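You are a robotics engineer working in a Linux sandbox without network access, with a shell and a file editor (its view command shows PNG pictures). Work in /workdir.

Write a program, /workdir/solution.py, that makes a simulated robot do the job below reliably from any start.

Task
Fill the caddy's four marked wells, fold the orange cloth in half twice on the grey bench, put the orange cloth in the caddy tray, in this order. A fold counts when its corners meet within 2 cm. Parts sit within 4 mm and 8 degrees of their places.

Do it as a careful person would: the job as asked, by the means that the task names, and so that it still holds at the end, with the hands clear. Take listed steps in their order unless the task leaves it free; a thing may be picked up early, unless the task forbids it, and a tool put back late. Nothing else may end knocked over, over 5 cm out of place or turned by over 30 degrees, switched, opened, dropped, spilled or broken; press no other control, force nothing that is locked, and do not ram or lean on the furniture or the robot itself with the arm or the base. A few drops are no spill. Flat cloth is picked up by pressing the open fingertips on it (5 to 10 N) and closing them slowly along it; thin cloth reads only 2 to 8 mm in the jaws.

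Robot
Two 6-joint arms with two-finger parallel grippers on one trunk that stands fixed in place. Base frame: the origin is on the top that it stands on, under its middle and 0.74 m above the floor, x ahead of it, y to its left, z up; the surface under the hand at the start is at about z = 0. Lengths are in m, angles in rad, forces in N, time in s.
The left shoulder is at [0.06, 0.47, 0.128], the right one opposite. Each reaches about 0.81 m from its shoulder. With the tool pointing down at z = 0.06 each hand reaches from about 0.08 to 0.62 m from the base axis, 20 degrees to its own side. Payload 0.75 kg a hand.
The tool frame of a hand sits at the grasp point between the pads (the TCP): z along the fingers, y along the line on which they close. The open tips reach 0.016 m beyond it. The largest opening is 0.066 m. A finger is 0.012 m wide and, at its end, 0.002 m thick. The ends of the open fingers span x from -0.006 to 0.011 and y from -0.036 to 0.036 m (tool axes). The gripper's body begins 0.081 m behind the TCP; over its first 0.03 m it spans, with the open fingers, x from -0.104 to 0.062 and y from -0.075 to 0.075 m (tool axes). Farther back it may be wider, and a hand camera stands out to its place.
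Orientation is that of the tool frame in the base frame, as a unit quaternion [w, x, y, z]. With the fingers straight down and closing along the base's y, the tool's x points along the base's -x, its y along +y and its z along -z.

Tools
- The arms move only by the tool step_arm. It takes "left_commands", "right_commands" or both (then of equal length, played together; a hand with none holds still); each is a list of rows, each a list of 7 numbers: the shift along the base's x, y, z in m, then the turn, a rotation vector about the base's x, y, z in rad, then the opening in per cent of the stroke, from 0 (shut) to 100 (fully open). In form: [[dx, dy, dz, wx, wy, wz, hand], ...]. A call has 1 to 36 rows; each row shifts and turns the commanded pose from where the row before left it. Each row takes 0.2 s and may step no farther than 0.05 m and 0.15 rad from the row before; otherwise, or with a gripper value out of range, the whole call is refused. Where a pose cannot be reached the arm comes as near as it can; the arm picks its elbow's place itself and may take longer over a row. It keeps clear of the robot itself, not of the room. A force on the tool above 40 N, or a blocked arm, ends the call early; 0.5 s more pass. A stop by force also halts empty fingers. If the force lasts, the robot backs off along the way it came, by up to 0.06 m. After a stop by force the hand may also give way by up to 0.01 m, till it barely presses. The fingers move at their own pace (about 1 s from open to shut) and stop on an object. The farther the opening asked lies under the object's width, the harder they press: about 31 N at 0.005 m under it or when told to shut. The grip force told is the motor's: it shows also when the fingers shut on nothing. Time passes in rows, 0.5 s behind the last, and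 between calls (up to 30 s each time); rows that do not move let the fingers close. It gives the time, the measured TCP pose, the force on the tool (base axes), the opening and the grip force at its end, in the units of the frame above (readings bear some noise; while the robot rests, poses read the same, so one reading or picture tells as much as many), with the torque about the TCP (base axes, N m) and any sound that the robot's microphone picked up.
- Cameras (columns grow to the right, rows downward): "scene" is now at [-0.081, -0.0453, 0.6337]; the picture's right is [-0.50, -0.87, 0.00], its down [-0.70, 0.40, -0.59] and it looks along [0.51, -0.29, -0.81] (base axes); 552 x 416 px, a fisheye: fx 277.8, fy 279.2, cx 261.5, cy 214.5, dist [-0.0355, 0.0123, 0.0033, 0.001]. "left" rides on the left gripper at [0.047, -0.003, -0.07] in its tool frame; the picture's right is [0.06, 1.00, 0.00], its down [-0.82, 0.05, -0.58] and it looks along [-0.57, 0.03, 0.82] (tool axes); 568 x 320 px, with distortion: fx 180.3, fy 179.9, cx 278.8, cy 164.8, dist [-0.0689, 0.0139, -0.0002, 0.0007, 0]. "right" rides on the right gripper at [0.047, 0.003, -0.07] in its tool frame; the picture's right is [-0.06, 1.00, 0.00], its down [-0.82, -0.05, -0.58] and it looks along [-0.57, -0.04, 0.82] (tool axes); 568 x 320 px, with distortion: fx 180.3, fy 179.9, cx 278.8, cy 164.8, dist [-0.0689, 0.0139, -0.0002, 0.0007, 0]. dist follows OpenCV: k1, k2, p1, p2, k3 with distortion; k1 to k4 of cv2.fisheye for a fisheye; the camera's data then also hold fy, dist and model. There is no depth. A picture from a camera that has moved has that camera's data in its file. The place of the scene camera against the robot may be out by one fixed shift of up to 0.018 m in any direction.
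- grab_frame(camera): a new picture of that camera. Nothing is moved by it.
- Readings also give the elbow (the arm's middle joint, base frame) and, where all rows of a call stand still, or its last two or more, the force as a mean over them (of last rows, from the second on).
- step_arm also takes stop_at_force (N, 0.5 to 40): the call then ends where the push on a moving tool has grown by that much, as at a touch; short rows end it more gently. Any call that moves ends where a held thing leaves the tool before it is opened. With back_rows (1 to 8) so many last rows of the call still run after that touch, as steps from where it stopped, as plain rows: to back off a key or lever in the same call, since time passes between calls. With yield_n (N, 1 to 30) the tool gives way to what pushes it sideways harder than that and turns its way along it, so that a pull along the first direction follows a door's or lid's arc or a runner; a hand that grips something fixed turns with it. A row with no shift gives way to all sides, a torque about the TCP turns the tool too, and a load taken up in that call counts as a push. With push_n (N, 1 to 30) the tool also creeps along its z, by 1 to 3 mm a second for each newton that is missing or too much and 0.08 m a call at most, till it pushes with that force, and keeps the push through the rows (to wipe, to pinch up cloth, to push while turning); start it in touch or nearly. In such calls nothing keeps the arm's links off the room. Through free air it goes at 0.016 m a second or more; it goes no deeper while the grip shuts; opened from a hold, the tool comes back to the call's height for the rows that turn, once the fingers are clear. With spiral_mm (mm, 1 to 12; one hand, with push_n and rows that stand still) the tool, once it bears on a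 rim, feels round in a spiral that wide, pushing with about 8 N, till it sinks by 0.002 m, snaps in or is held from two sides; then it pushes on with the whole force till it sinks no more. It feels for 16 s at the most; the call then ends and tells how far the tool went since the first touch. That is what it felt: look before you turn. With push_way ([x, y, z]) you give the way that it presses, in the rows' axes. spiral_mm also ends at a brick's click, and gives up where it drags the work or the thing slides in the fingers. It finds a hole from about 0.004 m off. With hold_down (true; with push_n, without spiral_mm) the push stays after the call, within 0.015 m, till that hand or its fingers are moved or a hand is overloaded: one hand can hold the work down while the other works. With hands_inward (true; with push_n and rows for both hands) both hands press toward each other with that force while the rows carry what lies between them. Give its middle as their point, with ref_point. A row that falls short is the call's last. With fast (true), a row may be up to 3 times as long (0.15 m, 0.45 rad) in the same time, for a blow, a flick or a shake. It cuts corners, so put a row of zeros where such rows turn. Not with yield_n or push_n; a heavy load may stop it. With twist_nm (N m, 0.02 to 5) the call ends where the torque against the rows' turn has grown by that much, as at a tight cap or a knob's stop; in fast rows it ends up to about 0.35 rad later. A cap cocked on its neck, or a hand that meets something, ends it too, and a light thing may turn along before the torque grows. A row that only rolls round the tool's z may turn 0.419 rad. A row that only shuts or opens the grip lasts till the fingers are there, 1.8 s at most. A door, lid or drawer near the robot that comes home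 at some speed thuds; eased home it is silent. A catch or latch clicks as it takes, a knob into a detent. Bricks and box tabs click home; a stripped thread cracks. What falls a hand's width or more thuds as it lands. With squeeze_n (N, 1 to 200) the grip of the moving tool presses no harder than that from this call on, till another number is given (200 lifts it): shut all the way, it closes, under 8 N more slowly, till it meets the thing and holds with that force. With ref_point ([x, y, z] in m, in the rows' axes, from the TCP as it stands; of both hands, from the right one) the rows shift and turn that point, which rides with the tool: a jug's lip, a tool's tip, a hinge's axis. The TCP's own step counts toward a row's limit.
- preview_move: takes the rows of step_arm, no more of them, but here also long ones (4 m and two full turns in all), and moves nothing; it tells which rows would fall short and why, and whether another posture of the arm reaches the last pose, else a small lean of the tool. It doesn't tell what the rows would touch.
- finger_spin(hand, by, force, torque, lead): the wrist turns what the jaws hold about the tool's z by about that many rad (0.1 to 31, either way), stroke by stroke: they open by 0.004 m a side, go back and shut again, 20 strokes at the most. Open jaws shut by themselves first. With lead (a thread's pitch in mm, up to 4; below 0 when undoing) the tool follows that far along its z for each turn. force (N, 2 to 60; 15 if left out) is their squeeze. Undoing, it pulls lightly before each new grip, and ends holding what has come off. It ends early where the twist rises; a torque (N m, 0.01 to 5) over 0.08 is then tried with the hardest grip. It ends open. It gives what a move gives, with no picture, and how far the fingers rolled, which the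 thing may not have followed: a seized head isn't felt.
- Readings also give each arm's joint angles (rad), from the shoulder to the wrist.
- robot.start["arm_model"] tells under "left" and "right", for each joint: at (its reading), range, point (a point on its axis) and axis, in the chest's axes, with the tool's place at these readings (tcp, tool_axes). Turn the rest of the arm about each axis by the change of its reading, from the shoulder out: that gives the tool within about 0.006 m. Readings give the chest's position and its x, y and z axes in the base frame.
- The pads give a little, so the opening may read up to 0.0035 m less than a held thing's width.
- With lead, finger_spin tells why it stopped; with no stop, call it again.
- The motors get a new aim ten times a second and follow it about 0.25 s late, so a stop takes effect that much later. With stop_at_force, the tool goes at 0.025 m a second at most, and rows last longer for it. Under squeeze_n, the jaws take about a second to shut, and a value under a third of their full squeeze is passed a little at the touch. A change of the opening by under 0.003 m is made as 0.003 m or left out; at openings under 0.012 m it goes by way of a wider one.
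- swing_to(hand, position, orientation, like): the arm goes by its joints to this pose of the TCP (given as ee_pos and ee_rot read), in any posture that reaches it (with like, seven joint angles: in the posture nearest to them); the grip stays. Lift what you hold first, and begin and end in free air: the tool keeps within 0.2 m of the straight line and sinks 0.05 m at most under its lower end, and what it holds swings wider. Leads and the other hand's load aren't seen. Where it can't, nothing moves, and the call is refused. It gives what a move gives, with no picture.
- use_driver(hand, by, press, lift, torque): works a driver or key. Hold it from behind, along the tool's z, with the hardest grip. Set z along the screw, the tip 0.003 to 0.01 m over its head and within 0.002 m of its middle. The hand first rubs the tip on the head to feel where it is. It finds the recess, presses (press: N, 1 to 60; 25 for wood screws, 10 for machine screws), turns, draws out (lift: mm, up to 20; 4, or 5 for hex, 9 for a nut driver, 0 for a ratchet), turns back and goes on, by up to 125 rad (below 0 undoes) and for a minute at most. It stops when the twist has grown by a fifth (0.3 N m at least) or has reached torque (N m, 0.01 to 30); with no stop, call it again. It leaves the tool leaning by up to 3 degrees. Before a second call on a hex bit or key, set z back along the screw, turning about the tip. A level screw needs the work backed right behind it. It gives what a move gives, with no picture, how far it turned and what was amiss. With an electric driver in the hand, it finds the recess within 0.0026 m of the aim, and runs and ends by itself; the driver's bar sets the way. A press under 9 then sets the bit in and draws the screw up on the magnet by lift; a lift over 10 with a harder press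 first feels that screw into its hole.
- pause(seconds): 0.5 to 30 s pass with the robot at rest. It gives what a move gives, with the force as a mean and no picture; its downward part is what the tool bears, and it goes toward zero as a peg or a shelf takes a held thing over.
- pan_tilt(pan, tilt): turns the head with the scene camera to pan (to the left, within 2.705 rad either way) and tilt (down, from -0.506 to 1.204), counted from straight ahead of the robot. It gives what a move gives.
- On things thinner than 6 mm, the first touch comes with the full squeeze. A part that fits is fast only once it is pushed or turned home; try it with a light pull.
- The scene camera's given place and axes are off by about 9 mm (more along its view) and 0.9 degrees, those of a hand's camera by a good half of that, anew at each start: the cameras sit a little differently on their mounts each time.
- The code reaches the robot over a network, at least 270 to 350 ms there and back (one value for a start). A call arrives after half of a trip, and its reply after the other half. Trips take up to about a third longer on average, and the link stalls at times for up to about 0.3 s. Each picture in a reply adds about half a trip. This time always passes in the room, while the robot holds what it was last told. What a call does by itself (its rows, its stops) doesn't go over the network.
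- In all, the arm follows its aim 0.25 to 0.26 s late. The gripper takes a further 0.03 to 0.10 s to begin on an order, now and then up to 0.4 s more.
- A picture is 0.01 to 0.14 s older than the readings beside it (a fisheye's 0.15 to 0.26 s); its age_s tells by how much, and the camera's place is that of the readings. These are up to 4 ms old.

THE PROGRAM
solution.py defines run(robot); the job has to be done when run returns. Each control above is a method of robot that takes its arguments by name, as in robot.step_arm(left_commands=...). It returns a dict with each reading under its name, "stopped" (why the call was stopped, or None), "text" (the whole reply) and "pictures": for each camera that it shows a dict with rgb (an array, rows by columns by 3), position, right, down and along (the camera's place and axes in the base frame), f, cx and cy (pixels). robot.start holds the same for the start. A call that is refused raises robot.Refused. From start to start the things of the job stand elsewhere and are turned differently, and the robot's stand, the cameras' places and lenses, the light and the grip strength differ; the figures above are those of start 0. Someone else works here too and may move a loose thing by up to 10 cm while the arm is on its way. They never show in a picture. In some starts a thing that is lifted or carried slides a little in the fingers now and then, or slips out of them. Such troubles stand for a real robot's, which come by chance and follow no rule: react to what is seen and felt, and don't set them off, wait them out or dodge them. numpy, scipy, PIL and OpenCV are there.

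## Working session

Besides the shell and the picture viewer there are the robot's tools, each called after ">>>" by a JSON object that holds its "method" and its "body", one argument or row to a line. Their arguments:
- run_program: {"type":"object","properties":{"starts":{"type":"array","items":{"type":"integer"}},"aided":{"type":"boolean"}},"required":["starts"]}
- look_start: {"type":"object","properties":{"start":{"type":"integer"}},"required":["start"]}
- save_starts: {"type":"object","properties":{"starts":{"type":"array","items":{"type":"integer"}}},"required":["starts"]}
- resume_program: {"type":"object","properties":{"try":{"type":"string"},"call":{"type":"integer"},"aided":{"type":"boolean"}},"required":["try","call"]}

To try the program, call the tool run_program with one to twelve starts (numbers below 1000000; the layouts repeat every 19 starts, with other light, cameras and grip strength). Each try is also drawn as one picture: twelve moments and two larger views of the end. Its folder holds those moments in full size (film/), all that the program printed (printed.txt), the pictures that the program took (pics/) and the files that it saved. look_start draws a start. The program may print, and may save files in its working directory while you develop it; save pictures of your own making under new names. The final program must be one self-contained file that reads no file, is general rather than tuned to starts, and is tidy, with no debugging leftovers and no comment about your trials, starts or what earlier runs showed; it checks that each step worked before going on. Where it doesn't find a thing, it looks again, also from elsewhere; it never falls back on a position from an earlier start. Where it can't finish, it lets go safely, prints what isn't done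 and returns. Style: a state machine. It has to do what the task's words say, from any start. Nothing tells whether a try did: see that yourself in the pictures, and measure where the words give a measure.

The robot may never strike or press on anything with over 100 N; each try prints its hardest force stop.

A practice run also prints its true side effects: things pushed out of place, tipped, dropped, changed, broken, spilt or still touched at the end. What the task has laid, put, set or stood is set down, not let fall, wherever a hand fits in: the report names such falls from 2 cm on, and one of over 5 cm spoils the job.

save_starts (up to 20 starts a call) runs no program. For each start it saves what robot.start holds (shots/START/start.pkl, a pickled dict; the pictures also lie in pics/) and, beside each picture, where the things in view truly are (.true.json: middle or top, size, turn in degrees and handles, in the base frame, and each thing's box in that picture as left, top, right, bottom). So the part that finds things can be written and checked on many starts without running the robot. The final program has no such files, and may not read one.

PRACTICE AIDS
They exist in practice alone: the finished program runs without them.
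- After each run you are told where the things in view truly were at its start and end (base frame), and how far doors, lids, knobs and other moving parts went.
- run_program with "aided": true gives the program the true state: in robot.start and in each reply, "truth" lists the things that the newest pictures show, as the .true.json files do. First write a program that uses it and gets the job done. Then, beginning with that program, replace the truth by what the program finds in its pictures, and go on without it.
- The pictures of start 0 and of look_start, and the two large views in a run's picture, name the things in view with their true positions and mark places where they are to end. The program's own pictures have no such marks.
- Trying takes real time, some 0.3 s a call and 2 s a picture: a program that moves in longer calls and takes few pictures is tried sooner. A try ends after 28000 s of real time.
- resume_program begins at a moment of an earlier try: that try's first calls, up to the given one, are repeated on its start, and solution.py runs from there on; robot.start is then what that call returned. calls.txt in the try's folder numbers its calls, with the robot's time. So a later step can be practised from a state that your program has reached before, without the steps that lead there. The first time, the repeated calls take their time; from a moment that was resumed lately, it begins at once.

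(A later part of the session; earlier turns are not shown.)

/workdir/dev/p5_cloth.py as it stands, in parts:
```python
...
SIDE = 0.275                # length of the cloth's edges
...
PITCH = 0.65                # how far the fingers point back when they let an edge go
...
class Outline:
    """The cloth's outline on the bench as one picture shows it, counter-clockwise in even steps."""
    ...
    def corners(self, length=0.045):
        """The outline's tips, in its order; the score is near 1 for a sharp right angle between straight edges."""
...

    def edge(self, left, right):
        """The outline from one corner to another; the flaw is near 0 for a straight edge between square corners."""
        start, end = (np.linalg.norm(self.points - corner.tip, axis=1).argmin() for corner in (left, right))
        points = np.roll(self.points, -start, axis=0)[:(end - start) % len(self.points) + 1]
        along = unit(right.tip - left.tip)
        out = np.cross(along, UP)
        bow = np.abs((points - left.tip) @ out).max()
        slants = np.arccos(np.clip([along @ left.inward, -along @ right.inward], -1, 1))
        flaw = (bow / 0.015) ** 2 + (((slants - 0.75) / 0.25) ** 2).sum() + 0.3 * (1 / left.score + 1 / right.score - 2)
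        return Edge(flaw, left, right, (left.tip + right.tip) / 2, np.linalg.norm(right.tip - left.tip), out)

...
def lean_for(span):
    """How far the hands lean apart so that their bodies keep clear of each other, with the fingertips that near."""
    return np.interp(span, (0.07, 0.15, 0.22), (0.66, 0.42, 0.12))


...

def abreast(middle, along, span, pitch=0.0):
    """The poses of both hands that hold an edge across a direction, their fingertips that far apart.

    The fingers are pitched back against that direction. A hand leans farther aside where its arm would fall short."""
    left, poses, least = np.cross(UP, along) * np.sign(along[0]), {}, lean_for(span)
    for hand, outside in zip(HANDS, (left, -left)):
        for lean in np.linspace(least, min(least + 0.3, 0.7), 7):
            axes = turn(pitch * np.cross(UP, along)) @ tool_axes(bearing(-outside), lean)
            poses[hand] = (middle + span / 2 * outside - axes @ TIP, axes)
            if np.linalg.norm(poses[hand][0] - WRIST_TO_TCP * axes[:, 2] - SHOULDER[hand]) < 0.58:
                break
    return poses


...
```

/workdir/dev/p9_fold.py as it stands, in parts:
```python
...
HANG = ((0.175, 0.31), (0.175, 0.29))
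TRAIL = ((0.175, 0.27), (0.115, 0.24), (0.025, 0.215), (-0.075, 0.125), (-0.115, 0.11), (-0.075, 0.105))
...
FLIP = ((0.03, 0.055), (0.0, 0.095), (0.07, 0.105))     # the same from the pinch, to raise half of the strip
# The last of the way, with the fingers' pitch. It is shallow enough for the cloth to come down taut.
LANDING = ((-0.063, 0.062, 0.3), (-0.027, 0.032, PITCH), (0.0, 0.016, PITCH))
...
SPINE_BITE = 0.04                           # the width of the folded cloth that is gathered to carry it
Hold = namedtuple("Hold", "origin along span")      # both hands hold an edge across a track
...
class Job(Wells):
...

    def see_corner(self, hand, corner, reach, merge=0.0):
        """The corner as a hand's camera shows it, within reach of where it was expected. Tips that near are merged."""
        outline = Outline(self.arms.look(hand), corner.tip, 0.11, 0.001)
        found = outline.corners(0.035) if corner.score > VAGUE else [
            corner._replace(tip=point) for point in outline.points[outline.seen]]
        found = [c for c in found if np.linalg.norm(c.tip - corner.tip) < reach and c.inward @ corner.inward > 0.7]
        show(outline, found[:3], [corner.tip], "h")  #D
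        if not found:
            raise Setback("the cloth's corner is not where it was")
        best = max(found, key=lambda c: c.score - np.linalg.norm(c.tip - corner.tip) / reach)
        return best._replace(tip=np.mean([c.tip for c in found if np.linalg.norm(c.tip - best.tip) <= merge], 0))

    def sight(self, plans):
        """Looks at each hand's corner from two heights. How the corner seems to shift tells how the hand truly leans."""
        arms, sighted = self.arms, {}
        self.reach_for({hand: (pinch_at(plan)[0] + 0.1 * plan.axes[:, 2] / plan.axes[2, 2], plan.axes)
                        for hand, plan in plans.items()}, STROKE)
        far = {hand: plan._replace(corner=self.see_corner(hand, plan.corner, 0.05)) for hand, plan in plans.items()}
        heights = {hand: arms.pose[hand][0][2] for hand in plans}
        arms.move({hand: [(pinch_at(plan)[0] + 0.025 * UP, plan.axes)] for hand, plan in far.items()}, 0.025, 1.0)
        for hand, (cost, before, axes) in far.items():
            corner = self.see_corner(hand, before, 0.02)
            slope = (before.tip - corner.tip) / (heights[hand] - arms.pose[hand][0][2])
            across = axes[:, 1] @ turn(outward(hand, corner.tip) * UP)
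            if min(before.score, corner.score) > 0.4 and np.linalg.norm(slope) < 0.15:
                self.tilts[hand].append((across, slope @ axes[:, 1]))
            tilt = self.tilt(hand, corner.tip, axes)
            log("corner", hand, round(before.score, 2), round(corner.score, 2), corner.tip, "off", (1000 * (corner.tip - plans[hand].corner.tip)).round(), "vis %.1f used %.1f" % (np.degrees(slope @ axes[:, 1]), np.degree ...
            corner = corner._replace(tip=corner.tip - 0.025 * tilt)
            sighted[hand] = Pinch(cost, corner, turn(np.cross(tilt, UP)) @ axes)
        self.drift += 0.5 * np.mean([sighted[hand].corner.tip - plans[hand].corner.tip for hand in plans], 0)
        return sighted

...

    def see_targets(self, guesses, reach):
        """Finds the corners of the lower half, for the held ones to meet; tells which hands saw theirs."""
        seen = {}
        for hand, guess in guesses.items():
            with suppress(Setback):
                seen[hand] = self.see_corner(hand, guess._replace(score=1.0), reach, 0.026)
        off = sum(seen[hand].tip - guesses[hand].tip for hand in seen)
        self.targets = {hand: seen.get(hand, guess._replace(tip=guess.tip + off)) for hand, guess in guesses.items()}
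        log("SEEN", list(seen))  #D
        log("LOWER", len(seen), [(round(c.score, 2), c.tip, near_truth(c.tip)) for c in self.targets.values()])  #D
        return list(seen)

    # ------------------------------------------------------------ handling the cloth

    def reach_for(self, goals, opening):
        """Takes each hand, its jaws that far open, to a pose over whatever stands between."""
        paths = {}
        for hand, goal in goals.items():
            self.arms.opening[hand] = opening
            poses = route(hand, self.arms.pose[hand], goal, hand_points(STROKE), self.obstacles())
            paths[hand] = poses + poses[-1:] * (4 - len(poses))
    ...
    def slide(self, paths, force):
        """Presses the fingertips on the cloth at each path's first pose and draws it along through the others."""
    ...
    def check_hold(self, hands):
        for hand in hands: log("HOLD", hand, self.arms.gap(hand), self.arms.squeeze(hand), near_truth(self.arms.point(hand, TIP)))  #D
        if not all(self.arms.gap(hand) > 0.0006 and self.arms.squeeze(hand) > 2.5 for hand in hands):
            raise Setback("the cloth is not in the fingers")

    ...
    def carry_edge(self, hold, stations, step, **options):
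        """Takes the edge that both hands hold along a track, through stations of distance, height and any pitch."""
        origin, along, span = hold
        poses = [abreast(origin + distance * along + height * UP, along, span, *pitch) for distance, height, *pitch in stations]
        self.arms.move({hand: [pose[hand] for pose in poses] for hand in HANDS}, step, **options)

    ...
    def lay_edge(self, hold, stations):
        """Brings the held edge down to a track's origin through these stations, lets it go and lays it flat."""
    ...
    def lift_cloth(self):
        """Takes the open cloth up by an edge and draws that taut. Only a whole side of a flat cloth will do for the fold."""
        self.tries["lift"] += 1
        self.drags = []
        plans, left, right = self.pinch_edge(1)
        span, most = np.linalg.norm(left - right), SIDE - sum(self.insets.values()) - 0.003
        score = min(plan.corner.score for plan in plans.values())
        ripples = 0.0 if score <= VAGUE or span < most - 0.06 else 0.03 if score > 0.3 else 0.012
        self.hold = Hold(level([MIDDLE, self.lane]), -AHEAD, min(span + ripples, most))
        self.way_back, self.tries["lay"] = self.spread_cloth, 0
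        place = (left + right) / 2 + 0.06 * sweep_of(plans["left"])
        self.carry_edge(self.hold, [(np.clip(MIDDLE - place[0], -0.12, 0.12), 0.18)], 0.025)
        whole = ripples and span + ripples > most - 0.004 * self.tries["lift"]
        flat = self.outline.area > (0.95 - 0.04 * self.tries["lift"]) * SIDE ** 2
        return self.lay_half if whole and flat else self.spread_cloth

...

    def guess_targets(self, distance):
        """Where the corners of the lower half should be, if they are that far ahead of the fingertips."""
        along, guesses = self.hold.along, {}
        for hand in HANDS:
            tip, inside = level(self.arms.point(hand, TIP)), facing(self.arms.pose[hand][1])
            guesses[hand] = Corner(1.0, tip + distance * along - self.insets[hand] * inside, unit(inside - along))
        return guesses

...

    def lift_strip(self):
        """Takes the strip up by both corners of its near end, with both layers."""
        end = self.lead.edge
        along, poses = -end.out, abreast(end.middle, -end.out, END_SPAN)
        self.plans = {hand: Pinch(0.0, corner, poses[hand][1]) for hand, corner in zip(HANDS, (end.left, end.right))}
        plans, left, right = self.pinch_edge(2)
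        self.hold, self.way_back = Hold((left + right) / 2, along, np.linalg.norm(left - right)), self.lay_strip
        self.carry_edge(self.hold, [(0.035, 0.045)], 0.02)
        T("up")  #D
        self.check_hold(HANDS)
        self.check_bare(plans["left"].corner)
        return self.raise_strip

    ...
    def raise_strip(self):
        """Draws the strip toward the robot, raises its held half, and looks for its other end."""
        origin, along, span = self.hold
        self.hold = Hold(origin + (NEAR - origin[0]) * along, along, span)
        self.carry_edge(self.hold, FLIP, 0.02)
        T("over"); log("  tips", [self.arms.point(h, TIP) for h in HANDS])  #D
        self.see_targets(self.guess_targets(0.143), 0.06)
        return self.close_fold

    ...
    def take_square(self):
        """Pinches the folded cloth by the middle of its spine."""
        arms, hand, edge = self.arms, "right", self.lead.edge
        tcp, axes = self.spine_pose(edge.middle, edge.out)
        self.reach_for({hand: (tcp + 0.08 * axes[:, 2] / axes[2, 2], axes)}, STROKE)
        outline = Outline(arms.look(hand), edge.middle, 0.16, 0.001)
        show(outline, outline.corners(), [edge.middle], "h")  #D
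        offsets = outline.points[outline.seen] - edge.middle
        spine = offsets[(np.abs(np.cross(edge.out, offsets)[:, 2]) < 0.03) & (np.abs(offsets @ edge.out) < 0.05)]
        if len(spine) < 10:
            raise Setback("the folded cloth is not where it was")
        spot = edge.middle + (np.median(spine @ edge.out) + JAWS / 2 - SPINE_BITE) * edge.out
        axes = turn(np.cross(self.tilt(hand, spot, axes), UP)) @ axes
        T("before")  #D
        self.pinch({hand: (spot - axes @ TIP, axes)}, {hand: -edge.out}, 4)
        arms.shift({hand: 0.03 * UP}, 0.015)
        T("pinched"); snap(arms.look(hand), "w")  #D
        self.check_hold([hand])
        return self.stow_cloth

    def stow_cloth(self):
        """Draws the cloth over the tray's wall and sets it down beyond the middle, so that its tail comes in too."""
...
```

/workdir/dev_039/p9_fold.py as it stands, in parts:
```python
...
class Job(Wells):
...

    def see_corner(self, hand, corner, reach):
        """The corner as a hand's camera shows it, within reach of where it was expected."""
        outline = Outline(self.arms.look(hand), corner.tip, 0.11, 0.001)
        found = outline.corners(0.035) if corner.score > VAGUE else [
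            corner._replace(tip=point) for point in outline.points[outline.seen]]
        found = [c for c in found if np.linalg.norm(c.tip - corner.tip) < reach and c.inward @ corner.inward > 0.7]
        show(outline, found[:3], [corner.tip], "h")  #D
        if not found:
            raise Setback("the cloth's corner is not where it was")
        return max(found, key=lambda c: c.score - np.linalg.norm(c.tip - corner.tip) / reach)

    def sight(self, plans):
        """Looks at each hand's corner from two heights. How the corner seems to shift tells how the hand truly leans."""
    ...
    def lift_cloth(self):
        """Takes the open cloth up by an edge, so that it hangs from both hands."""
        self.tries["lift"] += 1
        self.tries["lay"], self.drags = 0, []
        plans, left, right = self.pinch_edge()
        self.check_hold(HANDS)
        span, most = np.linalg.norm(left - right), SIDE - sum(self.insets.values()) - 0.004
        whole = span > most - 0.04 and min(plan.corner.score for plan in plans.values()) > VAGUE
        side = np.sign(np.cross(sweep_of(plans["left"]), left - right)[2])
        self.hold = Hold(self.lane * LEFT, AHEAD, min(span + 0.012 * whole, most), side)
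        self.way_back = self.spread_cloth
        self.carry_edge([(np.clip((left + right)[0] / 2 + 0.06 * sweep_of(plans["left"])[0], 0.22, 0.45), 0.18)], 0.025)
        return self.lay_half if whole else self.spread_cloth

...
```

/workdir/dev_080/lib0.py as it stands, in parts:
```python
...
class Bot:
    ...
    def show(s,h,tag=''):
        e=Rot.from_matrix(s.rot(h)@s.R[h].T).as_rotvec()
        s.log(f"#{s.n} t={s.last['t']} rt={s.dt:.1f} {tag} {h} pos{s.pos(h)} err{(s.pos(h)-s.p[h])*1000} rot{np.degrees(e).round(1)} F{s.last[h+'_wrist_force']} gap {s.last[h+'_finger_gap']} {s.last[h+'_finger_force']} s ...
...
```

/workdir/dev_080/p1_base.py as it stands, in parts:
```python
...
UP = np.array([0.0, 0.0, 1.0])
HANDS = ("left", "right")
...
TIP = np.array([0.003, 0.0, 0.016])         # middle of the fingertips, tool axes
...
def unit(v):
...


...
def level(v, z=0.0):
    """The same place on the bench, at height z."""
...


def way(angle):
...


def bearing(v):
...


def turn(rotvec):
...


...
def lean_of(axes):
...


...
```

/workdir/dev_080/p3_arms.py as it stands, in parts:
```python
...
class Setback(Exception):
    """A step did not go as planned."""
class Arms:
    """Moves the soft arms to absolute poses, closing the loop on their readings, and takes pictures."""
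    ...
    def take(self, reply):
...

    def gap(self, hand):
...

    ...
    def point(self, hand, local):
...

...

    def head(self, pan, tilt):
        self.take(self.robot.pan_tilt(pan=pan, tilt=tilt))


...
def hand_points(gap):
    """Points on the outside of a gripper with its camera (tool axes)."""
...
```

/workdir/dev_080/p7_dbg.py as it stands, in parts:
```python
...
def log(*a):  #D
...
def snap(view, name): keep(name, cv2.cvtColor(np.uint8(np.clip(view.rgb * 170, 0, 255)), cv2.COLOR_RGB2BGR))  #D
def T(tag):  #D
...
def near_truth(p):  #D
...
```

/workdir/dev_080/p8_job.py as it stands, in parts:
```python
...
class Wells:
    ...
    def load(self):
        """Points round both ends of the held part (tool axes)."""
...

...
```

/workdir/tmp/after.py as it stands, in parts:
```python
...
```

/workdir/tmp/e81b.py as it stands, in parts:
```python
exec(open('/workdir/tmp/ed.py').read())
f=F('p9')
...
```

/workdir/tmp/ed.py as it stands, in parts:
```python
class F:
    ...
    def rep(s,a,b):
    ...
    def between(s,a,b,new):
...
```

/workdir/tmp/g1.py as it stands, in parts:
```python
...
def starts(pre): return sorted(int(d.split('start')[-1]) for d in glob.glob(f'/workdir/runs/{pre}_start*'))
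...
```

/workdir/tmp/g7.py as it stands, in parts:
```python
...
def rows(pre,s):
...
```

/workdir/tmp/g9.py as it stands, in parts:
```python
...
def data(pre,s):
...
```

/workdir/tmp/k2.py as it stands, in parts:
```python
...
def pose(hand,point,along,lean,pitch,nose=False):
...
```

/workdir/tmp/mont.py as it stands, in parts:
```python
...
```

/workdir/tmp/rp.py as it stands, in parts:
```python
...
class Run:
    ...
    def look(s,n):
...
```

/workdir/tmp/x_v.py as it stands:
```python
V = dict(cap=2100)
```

```bash
cd /workdir; for d in dev_039 dev_056 dev_062 dev_064; do echo "== $d"; grep -h -A3 -E "def (judge_square|take_square|lift_square|stow_cloth|carry_square)" $d/*.py | grep -E '"""|def ' | cut -c1-160; done; cat tmp/g6.py | head -30; cd tmp; python g6.py 076 080 081 2>&1 | cut -c1-200 | head -70
```

```text
== dev_039
    def judge_square(self):
        """The folded cloth is brought up beside the tray, its last crease first."""
    def judge_square(self): return None
    def lift_cloth(self):
    def judge_square(self): return None
    def lift_cloth(self):
    def judge_square(self):
== dev_056
    def judge_square(self):
        """The folded cloth is brought up beside the tray, its last crease first."""
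    def judge_square(self): return None
    def lift_cloth(self):
    def judge_square(self): return None
    def lift_cloth(self):
    def judge_square(self):
== dev_062
    def judge_square(self):
        """The folded cloth is brought up beside the tray, its last crease first."""
    def judge_square(self): return None
    def lift_cloth(self):
    def judge_square(self): return None
    def lift_cloth(self):
    def judge_square(self):
== dev_064
    def judge_square(self):
        """The folded cloth is brought up beside the tray, with its spine, the first crease, ahead."""
    def take_square(self):
        """Pinches the folded cloth by the middle of its spine."""
    def stow_cloth(self):
        """Draws the cloth over the tray's wall and sets it down beyond the middle, so that its tail comes in too."""
    def judge_square(self): return None
    def lift_cloth(self):
    def judge_square(self): return None
    def lift_cloth(self):
    def judge_square(self):
# the carry: corners against a0 in the frame (pull, left of pull, z)
exec(open('/workdir/tmp/g1.py').read().replace("__name__=='__main__'","0"))
for pre in sys.argv[1:]:
  for s in starts(pre):
    L=Ts(pre,s); F=[i for i,x in enumerate(L) if x[0]=='FOLD2']
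    if not F: continue
    i=F[-1]; j=max(k for k in range(i) if L[k][0]=='before'); cb=L[j][2]; o=np.argsort(cb[:,0]); near=list(o[:2]); far=list(o[2:])
    h=max(k for k in range(j) if L[k][0]=='hang'); top=set(np.argsort(-L[h][2][:,2])[:2])
    a1,b1=sorted(near,key=lambda k:k in top); a0,b0=sorted(far,key=lambda k:k in top)
    print('--',s)
    for x in L[i:]:
        if x[2] is not None:
            c=x[2]; d=np.linalg.norm(c[:,None]-c,axis=2).max(); d2=np.linalg.norm((c[:,None]-c)[...,:2],axis=2).max()
            print('   %-8s'%x[0],'a0',f(c[a0]),'b0',f(c[b0]-c[a0]),'b1',f(c[b1]-c[a0]),'a1',f(c[a1]-c[a0]),'max %d xy %d'%(d,d2))
-- 1
   FOLD2    a0 (365 124   1) b0 ( -7  27   4) b1 (  3  21   0) a1 (  1  -7   5) max 34 xy 34
   survey   a0 (365 124   1) b0 ( -7  27   4) b1 (  3  21   0) a1 (  1  -7   5) max 34 xy 34
   before   a0 (365 124   1) b0 ( -7  27   4) b1 (  3  21   0) a1 (  1  -7   5) max 34 xy 34
   pinched  a0 (367 118   1) b0 ( -5  27   3) b1 (  4  22   0) a1 (  4  -5   8) max 33 xy 33
   carry    a0 (365 -12   1) b0 (  2  28   3) b1 ( 10  21   0) a1 (  3  -6   8) max 34 xy 34
   carry    a0 (359 -90  10) b0 (  4  20  -7) b1 ( 13  12  -6) a1 (  7  -5  17) max 34 xy 25
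   carry    a0 (356 -159   5) b0 (  4  19   5) b1 ( 14  14   1) a1 (  9 -14   7) max 33 xy 33
   carry    a0 (356 -160   5) b0 (  4  19   5) b1 ( 14  14   1) a1 ( 10 -14   8) max 33 xy 33
   STOWED   a0 (356 -160   5) b0 (  4  19   5) b1 ( 14  14   1) a1 ( 10 -14   8) max 33 xy 33
   END      a0 (356 -160   5) b0 (  4  19   5) b1 ( 14  14   1) a1 ( 10 -14   8) max 33 xy 33
   LAST     a0 (356 -160   5) b0 (  4  19   5) b1 ( 14  14   1) a1 ( 10 -14   8) max 33 xy 33
-- 2
   FOLD2    a0 (358 124   1) b0 ( -1   7   1) b1 ( -5  -2  12) a1 ( -2  -6  12) max 17 xy 13
   survey   a0 (358 124   1) b0 ( -1   7   1) b1 ( -5  -2  12) a1 ( -2  -6  12) max 17 xy 13
   before   a0 (358 124   1) b0 ( -1   7   1) b1 ( -5  -2  12) a1 ( -2  -6  12) max 17 xy 13
   pinched  a0 (374 112   1) b0 (  2   7   2) b1 ( -6   3  13) a1 ( -1   0  11) max 14 xy 8
   carry    a0 (376 -29   1) b0 (  2   6   0) b1 ( -4   6  11) a1 (  1   3   9) max 13 xy 7
   carry    a0 (380 -123  19) b0 (  6  -2  -1) b1 ( -1  -9   7) a1 (  6 -11   4) max 13 xy 12
   carry    a0 (378 -180   6) b0 (  7  -6   2) b1 ( -1  -9  12) a1 (  8 -12  12) max 18 xy 14
   carry    a0 (378 -180   7) b0 (  8  -7   1) b1 ( -1 -10  12) a1 (  7 -13  12) max 19 xy 14
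   STOWED   a0 (378 -180   7) b0 (  8  -6   1) b1 ( -1  -9  11) a1 (  7 -12  12) max 18 xy 13
   END      a0 (378 -180   7) b0 (  8  -6   1) b1 ( -1  -9  11) a1 (  7 -12  12) max 18 xy 13
   LAST     a0 (378 -180   7) b0 (  8  -6   1) b1 ( -1  -9  11) a1 (  7 -12  12) max 18 xy 13
-- 5
   FOLD2    a0 (346 115   1) b0 (  4   6   6) b1 ( 30   2   8) a1 ( 17  -2  19) max 31 xy 30
   survey   a0 (346 115   1) b0 (  4   6   6) b1 ( 30   2   8) a1 ( 17  -2  19) max 31 xy 30
   survey   a0 (461 100   1) b0 (  4   6   6) b1 ( 30   1   8) a1 ( 16  -2  19) max 31 xy 30
   before   a0 (461 100   1) b0 (  4   6   6) b1 ( 30   1   8) a1 ( 16  -2  19) max 31 xy 30
   pinched  a0 (457 107   1) b0 (  5   5   6) b1 ( 30   0   8) a1 ( 19  -6  17) max 31 xy 30
   carry    a0 (444  21   1) b0 (  4   6   5) b1 ( 31   4   7) a1 ( 22  -3  15) max 32 xy 31
   carry    a0 (451 -73   1) b0 (  5   4   2) b1 ( 31   3   4) a1 ( 28  -3  11) max 31 xy 31
   carry    a0 (447 -143   5) b0 (  4   1   6) b1 ( 30  -1   9) a1 ( 26 -10  13) max 31 xy 30
   carry    a0 (447 -144   5) b0 (  4   2   6) b1 ( 30   0   9) a1 ( 26  -9  13) max 31 xy 30
   STOWED   a0 (447 -144   5) b0 (  4   2   6) b1 ( 30   0   9) a1 ( 25  -8  14) max 31 xy 30
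   END      a0 (447 -144   5) b0 (  4   2   6) b1 ( 30   0   9) a1 ( 25  -8  14) max 31 xy 30
   LAST     a0 (447 -144   5) b0 (  4   2   6) b1 ( 30   0   9) a1 ( 25  -8  14) max 31 xy 30
-- 7
   FOLD2    a0 (353 198   5) b0 (  8 -11  -2) b1 (  8  -3   3) a1 ( -3  -3  16) max 22 xy 13
   survey   a0 (353 198   5) b0 (  8 -11  -2) b1 (  8  -3   3) a1 ( -3  -3  16) max 22 xy 13
   survey   a0 (647 143   5) b0 (  5 -13  -1) b1 (  7  -5   3) a1 ( -5  -2  16) max 22 xy 14
   before   a0 (647 143   5) b0 (  5 -13  -1) b1 (  7  -5   3) a1 ( -5  -2  16) max 22 xy 14
   pinched  a0 (642 150   4) b0 (  8 -11   0) b1 (  7  -3   4) a1 ( -6  -4  17) max 23 xy 15
   carry    a0 (629  71   4) b0 (  6 -12  -1) b1 (  7  -4   4) a1 ( -5  -3  16) max 22 xy 14
   carry    a0 (615 -15   2) b0 (  8 -15   2) b1 (  9  -7   3) a1 (  1   1  12) max 20 xy 17
   carry    a0 (594 -75  10) b0 ( 11 -15  -5) b1 ( 12  -8   2) a1 (  0  -6  14) max 23 xy 18
   carry    a0 (594 -77  10) b0 ( 11 -15  -5) b1 ( 12  -8   2) a1 (  0  -5  14) max 24 xy 18
   STOWED   a0 (594 -77  10) b0 ( 11 -15  -5) b1 ( 12  -9   2) a1 (  0  -7  14) max 23 xy 18
   END      a0 (594 -77  10) b0 ( 11 -15  -5) b1 ( 12  -9   2) a1 (  0  -7  14) max 23 xy 18
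   LAST     a0 (594 -77  10) b0 ( 11 -15  -5) b1 ( 12  -9   2) a1 (  0  -7  14) max 23 xy 18
-- 9
   FOLD2    a0 (348 179   1) b0 (  5  -8   3) b1 ( 25 -21  13) a1 (  8 -40   5) max 41 xy 40
   survey   a0 (348 179   1) b0 (  5  -8   3) b1 ( 25 -21  13) a1 (  8 -40   5) max 41 xy 40
   survey   a0 (320 138   1) b0 (  5  -8   3) b1 ( 25 -20  14) a1 (  9 -40   5) max 41 xy 41
   before   a0 (320 138   1) b0 (  5  -8   3) b1 ( 25 -20  14) a1 (  9 -40   5) max 41 xy 41
   pinched  a0 (331 139   1) b0 (  4  -7   3) b1 ( 23 -21  13) a1 (  4 -39   7) max 39 xy 39
   carry    a0 (353  37   1) b0 (  4  -9   2) b1 ( 21 -23  13) a1 ( -1 -38   8) max 38 xy 38
   carry    a0 (361 -61   3) b0 (  4  -3  20) b1 ( 20 -16  31) a1 ( -3 -32  30) max 43 xy 32
   carry    a0 (364 -131   5) b0 (  5 -12   3) b1 ( 20 -28  15) a1 ( -4 -41  10) max 42 xy 41
   carry    a0 (364 -131   5) b0 (  5 -11   3) b1 ( 21 -26  14) a1 ( -3 -40   9) max 41 xy 40
   STOWED   a0 (364 -131   5) b0 (  5 -15   3) b1 ( 21 -30  14) a1 ( -2 -44   6) max 44 xy 44
   END      a0 (364 -131   5) b0 (  5 -15   3) b1 ( 21 -30  14) a1 ( -2 -44   6) max 44 xy 44
   LAST     a0 (364 -131   5) b0 (  5 -15   3) b1 ( 21 -30  14) a1 ( -2 -44   6) max 44 xy 44
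-- 11
   FOLD2    a0 (351 180   5) b0 ( 10  -6  -1) b1 ( 10 -11   5) a1 (  3 -16   5) max 17 xy 16
   survey   a0 (351 180   5) b0 ( 10  -6  -1) b1 ( 10 -11   5) a1 (  3 -16   5) max 17 xy 16
   survey   a0 (269 128   4) b0 ( 10  -6   0) b1 ( 10 -11   6) a1 (  3 -16   6) max 17 xy 16
   before   a0 (269 128   4) b0 ( 10  -6   0) b1 ( 10 -11   6) a1 (  3 -16   6) max 17 xy 16
   pinched  a0 (277 116   4) b0 (  9  -7   0) b1 (  8 -12   6) a1 (  1 -17   5) max 17 xy 17
   carry    a0 (287  29   3) b0 (  9  -7   0) b1 (  8 -11   5) a1 (  2 -16   5) max 16 xy 16
```

```bash
cd /workdir; for p in 076 080 081; do for d in runs/${p}_start*; do awk -v d=${d#runs/} '/T pinched/{a=$0; getline; while($0 !~ /HOLD/ && getline>0); g=$4; q=$5} /T STOWED/{ if(!done){split($0,m,"meet"); split(a,n,"meet"); print d, "gap",g,q, n[2], "->", m[2]; done=1}}' $d/log.txt; done; done; python tmp/after.py 081 "T pinched" 1 w 4 0.8 0 1 5 8 10 11 12 18
```

```text
076_start1 gap 0.0037 4.6  [10, 10, 22, 27, 28, 33] ->  [11, 18, 19, 20, 29, 33]
076_start11 gap 0.0035 11.2  [7, 8, 11, 13, 15, 17] ->  [7, 7, 12, 21, 22, 24]
076_start12 gap 0.0088 20.9  [11, 19, 30, 31, 42, 42] ->  [9, 12, 49, 56, 57, 63]
076_start16 gap 0.0068 16.8  [19, 21, 23, 28, 29, 34] ->  [18, 23]
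076_start17 gap 0.0042 5.9  [9, 26, 27, 29, 29, 36] ->  [19, 25, 27, 28, 28, 41]
076_start18 gap 0.0029 28.0  [10, 11, 14, 24, 29, 33] ->  [9, 10, 15, 26, 31, 32]
076_start2 gap 0.0032 14.1  [6, 7, 11, 11, 14, 14] ->  [8, 10, 12, 13, 14, 18]
076_start5 gap 0.0029 32.8  [9, 15, 20, 25, 26, 31] ->  [7, 10, 24, 26, 29, 31]
076_start7 gap 0.0027 33.9  [8, 8, 13, 18, 18, 23] ->  [9, 15, 15, 17, 19, 23]
076_start9 gap 0.0025 25.7  [8, 25, 26, 32, 33, 39] ->  [16, 24, 28, 29, 39, 44]
080_start0 gap 0.009 29.8  [15, 24, 25, 46, 49, 69] ->  [33, 49]
080_start10 gap 0.0024 2.6  [19, 21, 22, 42, 43, 52] ->  [15, 43]
080_start13 gap 0.0039 26.3  [14, 15, 16, 21, 21, 30] ->  [14, 16, 16, 16, 20, 26]
080_start14 gap 0.0048 29.2  [3, 4, 7, 7, 10, 13] ->  [3, 5, 6, 8, 10, 12]
080_start15 gap 0.0035 32.0  [10, 17, 26, 57, 65] ->  [15, 21, 31, 56, 63]
080_start2 gap 0.0038 25.1  [8, 22, 22, 29, 47, 49] ->  [12, 19, 27, 28, 44, 52]
080_start3 gap 0.0043 25.2  [7, 19, 23, 64] ->  [13, 16, 27, 69]
080_start4 gap 0.0029 31.4  [17, 18, 20, 22, 22, 25] ->  [15, 18, 21, 22, 24, 27]
080_start6 gap 0.0038 32.7  [9, 13, 16, 18, 20, 21] ->  [13, 14, 15, 17, 26, 28]
080_start7 gap 0.004 6.1  [14, 15, 16, 24, 27, 30] ->  [14, 18, 19, 23, 30, 31]
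080_start8 gap 0.0034 33.4  [16, 18, 32, 60] ->  [17, 22, 39, 59]
080_start9 gap 0.0037 26.1  [5, 15, 16, 17, 30, 30] ->  [6, 16, 18, 23, 39, 39]
081_start0 gap 0.0034 31.1  [18, 23, 28, 28, 35, 52] ->  [21, 21, 31, 32, 50, 53]
081_start1 gap 0.0036 11.3  [12, 25, 29, 37, 43, 45] ->  [15, 24, 26, 37, 41, 45]
081_start10 gap 0.0089 15.4  [17, 32, 36, 39, 43, 44] ->  [39, 44, 65]
081_start11 gap 0.0024 29.9  [15, 19, 23, 28, 32, 42] ->  [12, 17, 24, 29, 32, 41]
081_start12 gap 0.005 12.8  [30, 47, 65] ->  [25, 46, 65]
081_start18 gap 0.0062 21.3  [31, 31, 39, 45, 49] ->  [34, 34, 35, 39, 48, 67]
081_start5 gap 0.0029 33.2  [16, 27, 30, 34, 41, 47] ->  [18, 25, 32, 38, 43, 45]
081_start8 gap 0.008 6.8  [17, 25, 29, 45, 46] ->  [27, 40]
```

View /workdir/tmp/a.png

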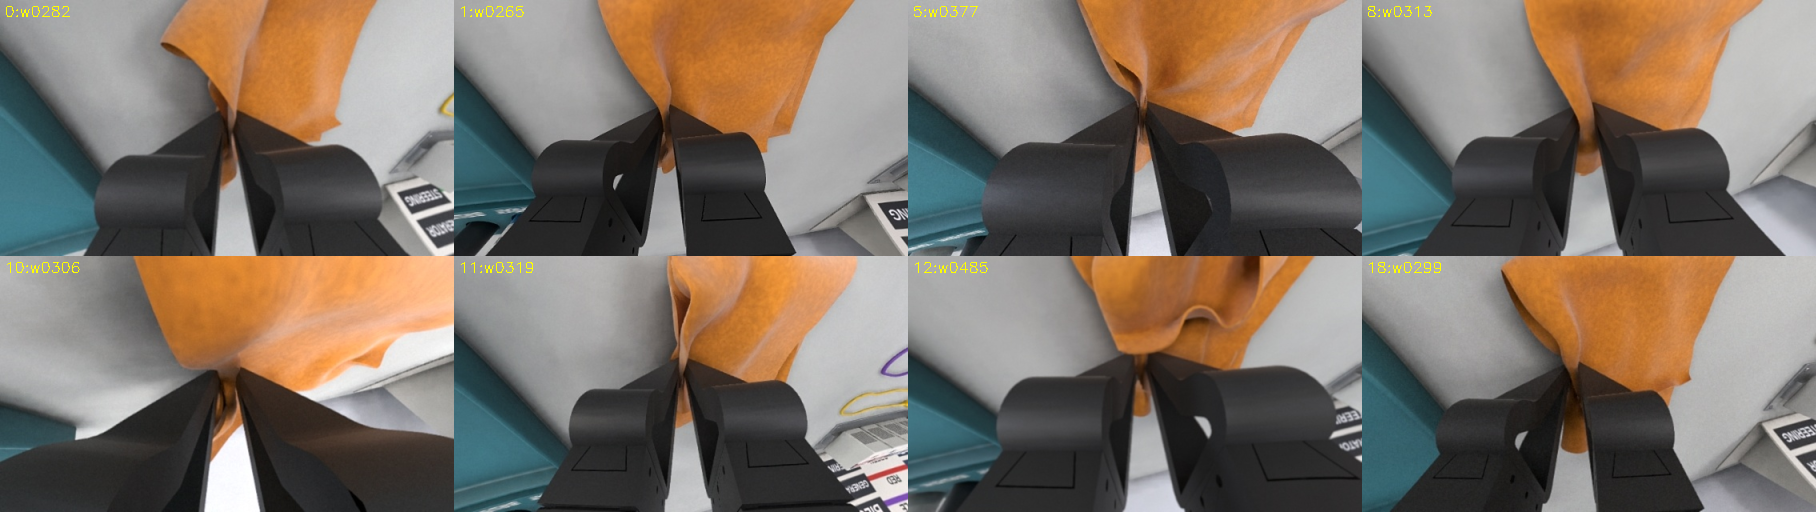

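```bash
cd /workdir/tmp; cat > g13.py <<'EOF'
import sys,re,numpy as np
from g1 import starts,f
from g7 import rows
for pre in sys.argv[1:]:
  for s in starts(pre):
    L=rows(pre,s); out=[]
    for i,x in enumerate(L):
        if x['tag']=='short':
            h=max(k for k in range(i) if L[k]['tag']=='hang'); lo=np.argsort(L[h]['c'][:,2])[:2]; c=x['c']
            lw=next(y for y in L[i:] if y['tag'] in('LOWER','S:spread_cloth','S:lay_half')); nx=next((y['tag'] for y in L[i:] if y['tag'].startswith('S:')),'')
            out.append('%d z%d,%d %s>%s'%(np.linalg.norm(c[lo[0]]-c[lo[1]]),*c[lo,2],'/'.join(re.findall(r'float64\((\d\.\d+)\)',lw['l'])),nx[2:5]))
    print(pre,s,' | '.join(out[:6]))
EOF
python g13.py 076 080 081
```

```text
076 1 271 z5,13 0.57/0.91>clo
076 2 270 z5,11 0.76/0.88>clo
076 5 268 z1,13 0.77/0.75>clo
076 7 274 z1,7 0.87/0.9>clo
076 9 270 z1,2 0.57/0.81>clo
076 11 269 z6,13 0.79/0.74>clo
076 12 264 z6,13 0.86/0.2>clo | 268 z9,1 0.84/0.67>clo
076 14 
076 15 
076 16 274 z3,1 0.5>lay | 274 z3,1 0.51>lay | 272 z2,12 0.67/0.86>clo
076 17 263 z9,1 0.85/0.42>clo
076 18 239 z1,1 0.95/0.08>lay | 247 z1,3 0.94/0.11>lay | 233 z1,1 0.85>lay | 233 z1,1 0.88>lay | 263 z1,4 0.89/0.51>clo
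080 0 270 z1,5 0.5/0.92>clo
080 2 264 z21,1 0.43/0.58>clo | 268 z14,2 0.81/0.52>clo
080 3 274 z1,1 0.98/0.9>clo
080 4 274 z1,5 0.65/0.81>clo
080 6 272 z1,6 0.87/0.47>clo
080 7 275 z8,8 0.87/0.9>clo
080 8 269 z5,13 0.63/0.92>clo
080 9 271 z1,12 0.83/0.88>clo
080 10 269 z13,6 0.95>lay | 270 z13,6 0.92/0.62>clo
080 13 272 z5,9 0.89/0.46>clo
080 14 272 z1,6 >lay | 272 z1,6 >lay | 270 z5,8 0.81/0.76>clo
080 15 265 z10,10 0.25/0.79>clo
081 0 271 z1,6 0.89/0.71>clo
081 1 270 z1,11 0.95/0.68>clo
081 3 261 z1,11 0.86>lay | 256 z1,11 0.91/0.2>clo
081 5 271 z6,1 0.87/0.88>clo
081 8 254 z1,1 0.61/0.28>clo
081 10 264 z1,6 0.89/0.27>clo
081 11 273 z3,1 0.77>lay | 273 z3,1 0.74/0.8>clo
081 12 275 z1,6 0.67/0.68>clo
081 15 261 z3,16 0.93/0.19>clo | 266 z8,1 0.5/0.38>clo
081 16 266 z3,1 0.83>lay | 268 z4,1 0.79>spr | 270 z3,1 0.81>lay | 270 z4,1 0.82>spr | 273 z1,3 0.66>lay | 273 z1,5 0.66>spr
081 17 266 z8,1 0.89>lay | 268 z8,1 0.85>spr | 269 z7,1 0.85>lay | 269 z7,1 0.88>spr | 269 z7,1 0.87>lay | 268 z7,1 0.84>spr
081 18 273 z4,1 0.92/0.85>clo
```

```bash
cd /workdir/tmp; cat > g14.py <<'EOF'
from rp import *
from g1 import starts
for s in starts('081'):
    L=rows('081',s); D=None
    for i,x in enumerate(L):
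        if x['tag']=='FOLD2' or (s==3 and x['tag']=='tamped' and x['n']>250):
            D=D or data('081',s); k=max(k for k in range(i) if L[k]['tag']=='down'); r=D[L[k]['n']]['r']; a=Arms.__new__(Arms); a.pose={}; a.take(r); out=''
            for h in HANDS:
                tcp,ax=a.pose[h]; P=tcp+hand_points(0.003)@ax.T; b=P[56:]; j=b[:,2].argmin()
                out+=' %s tip %d body %d at %s lean %d F %s j56 %s'%(h[0],1000*a.point(h,TIP)[2],1000*b[j,2],(1000*hand_points(0.003)[56+j]).round(),np.degrees(lean_of(ax)),r[h+'_wrist_force'],r[h+'_joint angles'][4:6])
            print(s,out)
EOF
python g14.py
```

```text
0  l tip 15 body 10 at [ 62.  75. -85.] lean 48 F [-8.6, 6.5, 3.0] j56 [1.016, 1.073] r tip 15 body 9 at [ 62. -75. -85.] lean 49 F [-9.6, -8.4, 1.5] j56 [0.853, 1.405]
1  l tip 16 body 6 at [ 62.  75. -85.] lean 50 F [-7.0, 5.0, 2.8] j56 [0.958, 1.232] r tip 16 body 6 at [ 62. -75. -85.] lean 50 F [-9.2, -7.6, 2.2] j56 [0.97, 1.211]
3  l tip 14 body 2 at [ 62.  75. -85.] lean 51 F [-0.5, 1.9, 0.8] j56 [1.401, 0.84] r tip 25 body 11 at [ 62. -75. -85.] lean 55 F [-7.3, -8.0, 17.5] j56 [1.0, 1.185]
5  l tip 11 body 0 at [ 62.  75. -85.] lean 51 F [8.7, -6.9, -3.3] j56 [0.834, 1.454] r tip 18 body 5 at [ 62. -75. -85.] lean 51 F [-5.8, -3.7, 8.8] j56 [1.148, 0.911]
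8  l tip 15 body 7 at [ 62.  75. -85.] lean 49 F [-9.1, 5.2, 1.3] j56 [0.918, 1.248] r tip 14 body 6 at [ 62. -75. -85.] lean 49 F [-8.8, -8.0, 2.4] j56 [0.944, 1.216]
10  l tip 15 body 4 at [ 62.  75. -85.] lean 51 F [-5.6, 1.0, 2.1] j56 [1.1, 1.065] r tip 16 body -2 at [ 62. -75. -85.] lean 56 F [-11.3, -13.9, 3.8] j56 [1.014, 1.04]
11  l tip 15 body 8 at [ 62.  75. -85.] lean 49 F [-7.8, 3.3, 2.4] j56 [0.963, 1.183] r tip 16 body 8 at [ 62. -75. -85.] lean 50 F [-12.7, -11.8, 1.6] j56 [0.892, 1.395]
12  l tip 15 body 12 at [ 62.  75. -85.] lean 48 F [-7.7, 3.9, 1.5] j56 [0.915, 1.176] r tip 18 body 14 at [ 62. -75. -85.] lean 48 F [-3.4, -1.9, 5.1] j56 [0.866, 1.363]
15  l tip 16 body 6 at [ 62.  75. -85.] lean 50 F [-7.2, 5.6, 2.2] j56 [1.082, 1.045] r tip 16 body 6 at [ 62. -75. -85.] lean 50 F [-7.5, -7.7, 2.7] j56 [0.911, 1.326]
15  l tip 16 body 8 at [ 62.  75. -85.] lean 49 F [-8.9, 7.7, 3.1] j56 [0.948, 1.225] r tip 16 body 8 at [ 62. -75. -85.] lean 49 F [-8.1, -5.4, 2.0] j56 [0.96, 1.204]
18  l tip 17 body 9 at [ 62.  75. -85.] lean 49 F [-3.4, 2.8, 2.7] j56 [0.873, 1.403] r tip 14 body 7 at [ 62. -75. -85.] lean 49 F [5.9, 6.5, -7.3] j56 [1.087, 1.009]
```

```bash
cd /workdir; cp -r dev dev_081; python - <<'EOF'
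import pickle,glob
S=pickle.load(open(sorted(glob.glob('shots/*/start.pkl'))[0],'rb')); print([k for k in S])
EOF
cat > tmp/e82.py <<'EOF'
exec(open('/workdir/tmp/ed.py').read())
p=F('p5')
p.rep('''    def edge(self, left, right):
''','''    def beyond(self, corner, out, aside, reach):
        """How far beyond a supposed corner the edge that faces out lies, at its end aside; NaN if it is not seen."""
        normals = np.cross(unit(np.roll(self.points, -4, axis=0) - np.roll(self.points, 4, axis=0)), UP)
        gaps, places = np.array([out, aside]) @ (self.points - corner).T
        edge = self.seen & (normals @ out > 0.85) & (np.abs(gaps) < reach) & (places > -0.09) & (places < reach)
        return np.median(gaps[edge][np.argsort(-places[edge])[:20]]) if edge.sum() > 7 else np.nan

    def edge(self, left, right):
''')
p.rep('''def abreast(middle''','''def left_of(along):
    """The way across a track that is to the robot's left."""
    return np.cross(UP, along) * np.sign(along[0])


def abreast(middle''')
p.rep("left, poses, least = np.cross(UP, along) * np.sign(along[0]), {}, lean_for(span)","left, poses, least = left_of(along), {}, lean_for(span)")
p=F('p9')
p.between("# The last of the way","PIN = ",'''# The last of the way, with the fingers' pitch; its slope sets where the crease forms.
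LANDING = ((-0.06, 0.065, 0.15), (-0.025, 0.035, 0.3), (0.0, 0.016, PITCH))
GATHER = 0.004                              # how far a pinch draws a corner in
UNROLL = 0.023                              # how far a pinched edge unrolls from the fingertips
ASIDE = (-0.004, 0.003)                     # how far to the left of its place the top layer of each fold is held
VEER = 0.1                                  # how far the strip's stiff spine turns it as it is raised
''')
p.rep('def see_corner(self, hand, corner, reach, merge=0.0):','def see_corner(self, hand, corner, reach):')
p.rep(''' within reach of where it was expected. Tips that near are merged."""''',''' within reach of where it was expected."""''')
p.between("        best = max(found, key","    def sight(",'''        return max(found, key=lambda c: c.score - np.linalg.norm(c.tip - corner.tip) / reach)

''')
p.between("    def see_targets(","    # ------------------------------------------------------------ handling",'''    def see_targets(self, reach):
        """Finds the corners of the lower half anew by their edges; tells whether those in full view are square."""
        along, offsets, square = self.aim_fold().along, [], True
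        across = left_of(along)
        for hand, side in zip(HANDS, (1, -1)):
            target = self.targets[hand]
            outline = Outline(self.arms.look(hand), target, 0.11, 0.001)
            offsets.append([outline.beyond(target, along, side * across, reach),
                            side * outline.beyond(target, side * across, along, reach)])
            tip = target + offsets[-1] @ np.array([along, across])
            scores = [corner.score for corner in outline.corners(0.035) if np.linalg.norm(corner.tip - tip) < 0.03]
            square &= np.isnan(tip).any() or max(scores, default=0.0) > 0.15
            show(outline, outline.corners(0.035), [target, np.nan_to_num(tip)], "h"); log("EDGES", hand, (1000 * np.array(offsets[-1])).round(), np.round(scores, 2))  #D
        offsets = np.nan_to_num(np.where(np.isnan(offsets), offsets[::-1], offsets))
        self.targets = {hand: self.targets[hand] + offset @ [along, across] for hand, offset in zip(HANDS, offsets)}
        log("LOWER", int(square), [(c, near_truth(c)) for c in self.targets.values()])  #D
        return square

''')
p.between("    def guess_targets(","    def lift_strip(",'''    def guess_targets(self, along, width):
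        """Expects the corners of the lower half that far apart, half a side from the fingertips along a direction."""
        middle = level(np.mean([self.arms.point(hand, TIP) for hand in HANDS], 0)) + SIDE / 2 * along
        self.targets = {hand: middle + side * width / 2 * left_of(along) for hand, side in zip(HANDS, (1, -1))}

    def lay_half(self):
        """Lays the hanging cloth's lower half on the bench, and looks whether its corners have come to lie flat."""
        self.carry_edge(self.hold, HANG, 0.035, rest=6)
        self.check_hold(HANDS)
        T("hang")  #D
        self.carry_edge(self.hold, TRAIL, 0.02)
        T("short"); log("  tips", [self.arms.point(h, TIP) for h in HANDS])  #D
        self.check_hold(HANDS)
        self.guess_targets(self.hold.along, SIDE)
        return self.close_fold if self.see_targets(0.06) or self.tries["lift"] > 2 else self.spread_cloth

    def aim_fold(self):
        """The hold at whose origin the fingertips have to let go for the held corners to meet the lower ones.

        The strip may trail askew from the hands; these then have to arrive as their own mirror image."""
        (origin, along, span), (left, right) = self.hold, self.targets.values()
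        if self.creases:
            along = way(np.clip(2 * bearing((left + right) / 2 - origin) - bearing(along), -0.27, 0.27))
        else:
            along = unit(np.cross(right - left, UP))
        across = left_of(along)
        by_left = left - (self.insets["left"] + span / 2) * across
        by_right = right + (self.insets["right"] + span / 2) * across
        middle = by_left if self.creases else (by_left + by_right) / 2
        log("AIM", (1000 * middle).round(), round(np.degrees(bearing(along))))  #D
        return Hold(middle + ASIDE[len(self.creases)] * across - UNROLL * along, along, span)

    def close_fold(self):
        """Lays the held corners on those of the lower half, which is watched on the way, as it may slide."""
        for station, reach in zip(LANDING, (0.045, 0.03)):
            self.carry_edge(self.aim_fold(), [station], 0.012, trust=1.0)
            T("high"); log("  tips", [self.arms.point(h, TIP) for h in HANDS])  #D
            self.check_hold(HANDS)
            self.see_targets(reach)
        hold = self.aim_fold()
        self.creases.append(-hold.along)
        self.lay_edge(hold, LANDING[-1:])
        T("FOLD%d" % len(self.creases)); [snap(self.arms.look(h), "w") for h in HANDS]  #D
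        if V.get("stop") == len(self.creases): return None  #D
        return self.survey_cloth

''')
p.rep('''        self.see_targets(self.guess_targets(0.143), 0.06)
''','''        self.guess_targets(turn(VEER * UP) @ along, SIDE / 2 + 0.005)
        self.see_targets(0.05)
''')
p.rep('self.way_back, self.tries["lay"] = self.spread_cloth, 0','self.way_back = self.spread_cloth')
p.rep('''        """Pinches the folded cloth by the middle of its spine."""
        arms, hand, edge = self.arms, "right", self.lead.edge
''','''        """Pinches the folded cloth by the middle of its spine. A thick roll in the jaws is the upper half alone."""
        arms, hand, edge = self.arms, "right", self.lead.edge
        bite = SPINE_BITE + 0.012 * min(self.tries["spine"], 1)
        self.tries["spine"] += 1
''')
p.rep("JAWS / 2 - SPINE_BITE) * edge.out","JAWS / 2 - bite) * edge.out")
p.rep('''        self.check_hold([hand])
        return self.stow_cloth''','''        self.check_hold([hand])
        if arms.gap(hand) > 0.0065 and self.tries["spine"] < 3:
            raise Setback("the lower half of the cloth has stayed behind")
        return self.stow_cloth''')
p=F('p3')
p.rep('''    def head(self, pan, tilt):''','''    def unwind(self, hand, pose):
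        """Swings an arm whose wrist has gone over through its straight posture to a pose, in the posture of the start."""
        if self.reply[hand + "_joint angles"][5] < 0:
            x, y, z, w = Rotation.from_matrix(pose[1]).as_quat()
            self.take(self.robot.swing_to(hand=hand, position=list(pose[0]), orientation=[w, x, y, z],
                                          like=list(self.robot.start[hand + "_joint angles"])))
            self.aim[hand] = self.pose[hand]

    def head(self, pan, tilt):''')
EOF
python tmp/e82.py; grep -n "def see_corner" -A12 dev/p9_fold.py; sed -n 300,330p dev/p9_fold.py
```

```text
['stopped', 'text', 't', 'left_ee_pos', 'left_ee_rot', 'left_wrist_force', 'left_ft_torque', 'left_finger_gap', 'left_finger_force', 'left_joint angles', 'left_elbow', 'right_ee_pos', 'right_ee_rot', 'right_wrist_force', 'right_ft_torque', 'right_finger_gap', 'right_finger_force', 'right_joint angles', 'right_elbow', 'chest position', 'chest axes', 'head pan, tilt', 'pictures', 'arm_model']
60:    def see_corner(self, hand, corner, reach):
61-        """The corner as a hand's camera shows it, within reach of where it was expected."""
62-        outline = Outline(self.arms.look(hand), corner.tip, 0.11, 0.001)
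63-        found = outline.corners(0.035) if corner.score > VAGUE else [
64-            corner._replace(tip=point) for point in outline.points[outline.seen]]
65-        found = [c for c in found if np.linalg.norm(c.tip - corner.tip) < reach and c.inward @ corner.inward > 0.7]
66-        show(outline, found[:3], [corner.tip], "h")  #D
67-        if not found:
68-            raise Setback("the cloth's corner is not where it was")
69-        return max(found, key=lambda c: c.score - np.linalg.norm(c.tip - corner.tip) / reach)
70-
71-    def sight(self, plans):
72-        """Looks at each hand's corner from two heights. How the corner seems to shift tells how the hand truly leans."""
            repeats = sum(np.linalg.norm(np.r_[corner.tip, goal] - drag) < 0.05 for drag in self.drags)
            cost = 2 * (1 - out) ** 2 - 5 * corner.score - 50 * min(gain, 0.15) - 4 * useful + 4 * repeats
            cost += 20 * (np.linalg.norm(goal - corner.tip) < (0.18 if far else 0.05))
            options.append((cost, corner, goal))
        _, corner, goal = min(options, key=first)
        self.drags.append(np.r_[corner.tip, goal])
        log("DRAG", round(corner.score, 2), corner.tip, goal)  #D
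        plan = Pinch(0.0, corner, tool_axes(outward(hand, corner.tip)))
        try:
            plan = self.sight({hand: plan})[hand]
        except Setback:
            pass
        spot = plan.corner.tip + 0.018 * plan.corner.inward - plan.axes @ TIP
        arms.opening[hand] = 0.004
        arms.move({hand: [(spot + 0.05 * UP, plan.axes)]}, 0.02, 1.0, rest=4)
        self.slide({hand: [(spot, plan.axes), (goal, plan.axes)]}, 5)
        return self.survey_cloth

    def lift_cloth(self):
        """Takes the open cloth up by an edge and draws that taut. Only a whole side of a flat cloth will do for the fold."""
        self.tries["lift"] += 1
        self.drags = []
        plans, left, right = self.pinch_edge(1)
        span, most = np.linalg.norm(left - right), SIDE - sum(self.insets.values()) - 0.003
        score = min(plan.corner.score for plan in plans.values())
        ripples = 0.0 if score <= VAGUE or span < most - 0.06 else 0.03 if score > 0.3 else 0.012
        self.hold = Hold(level([MIDDLE, self.lane]), -AHEAD, min(span + ripples, most))
        self.way_back = self.spread_cloth
        place = (left + right) / 2 + 0.06 * sweep_of(plans["left"])
        self.carry_edge(self.hold, [(np.clip(MIDDLE - place[0], -0.12, 0.12), 0.18)], 0.025)
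        whole = ripples and span + ripples > most - 0.004 * self.tries["lift"]
```

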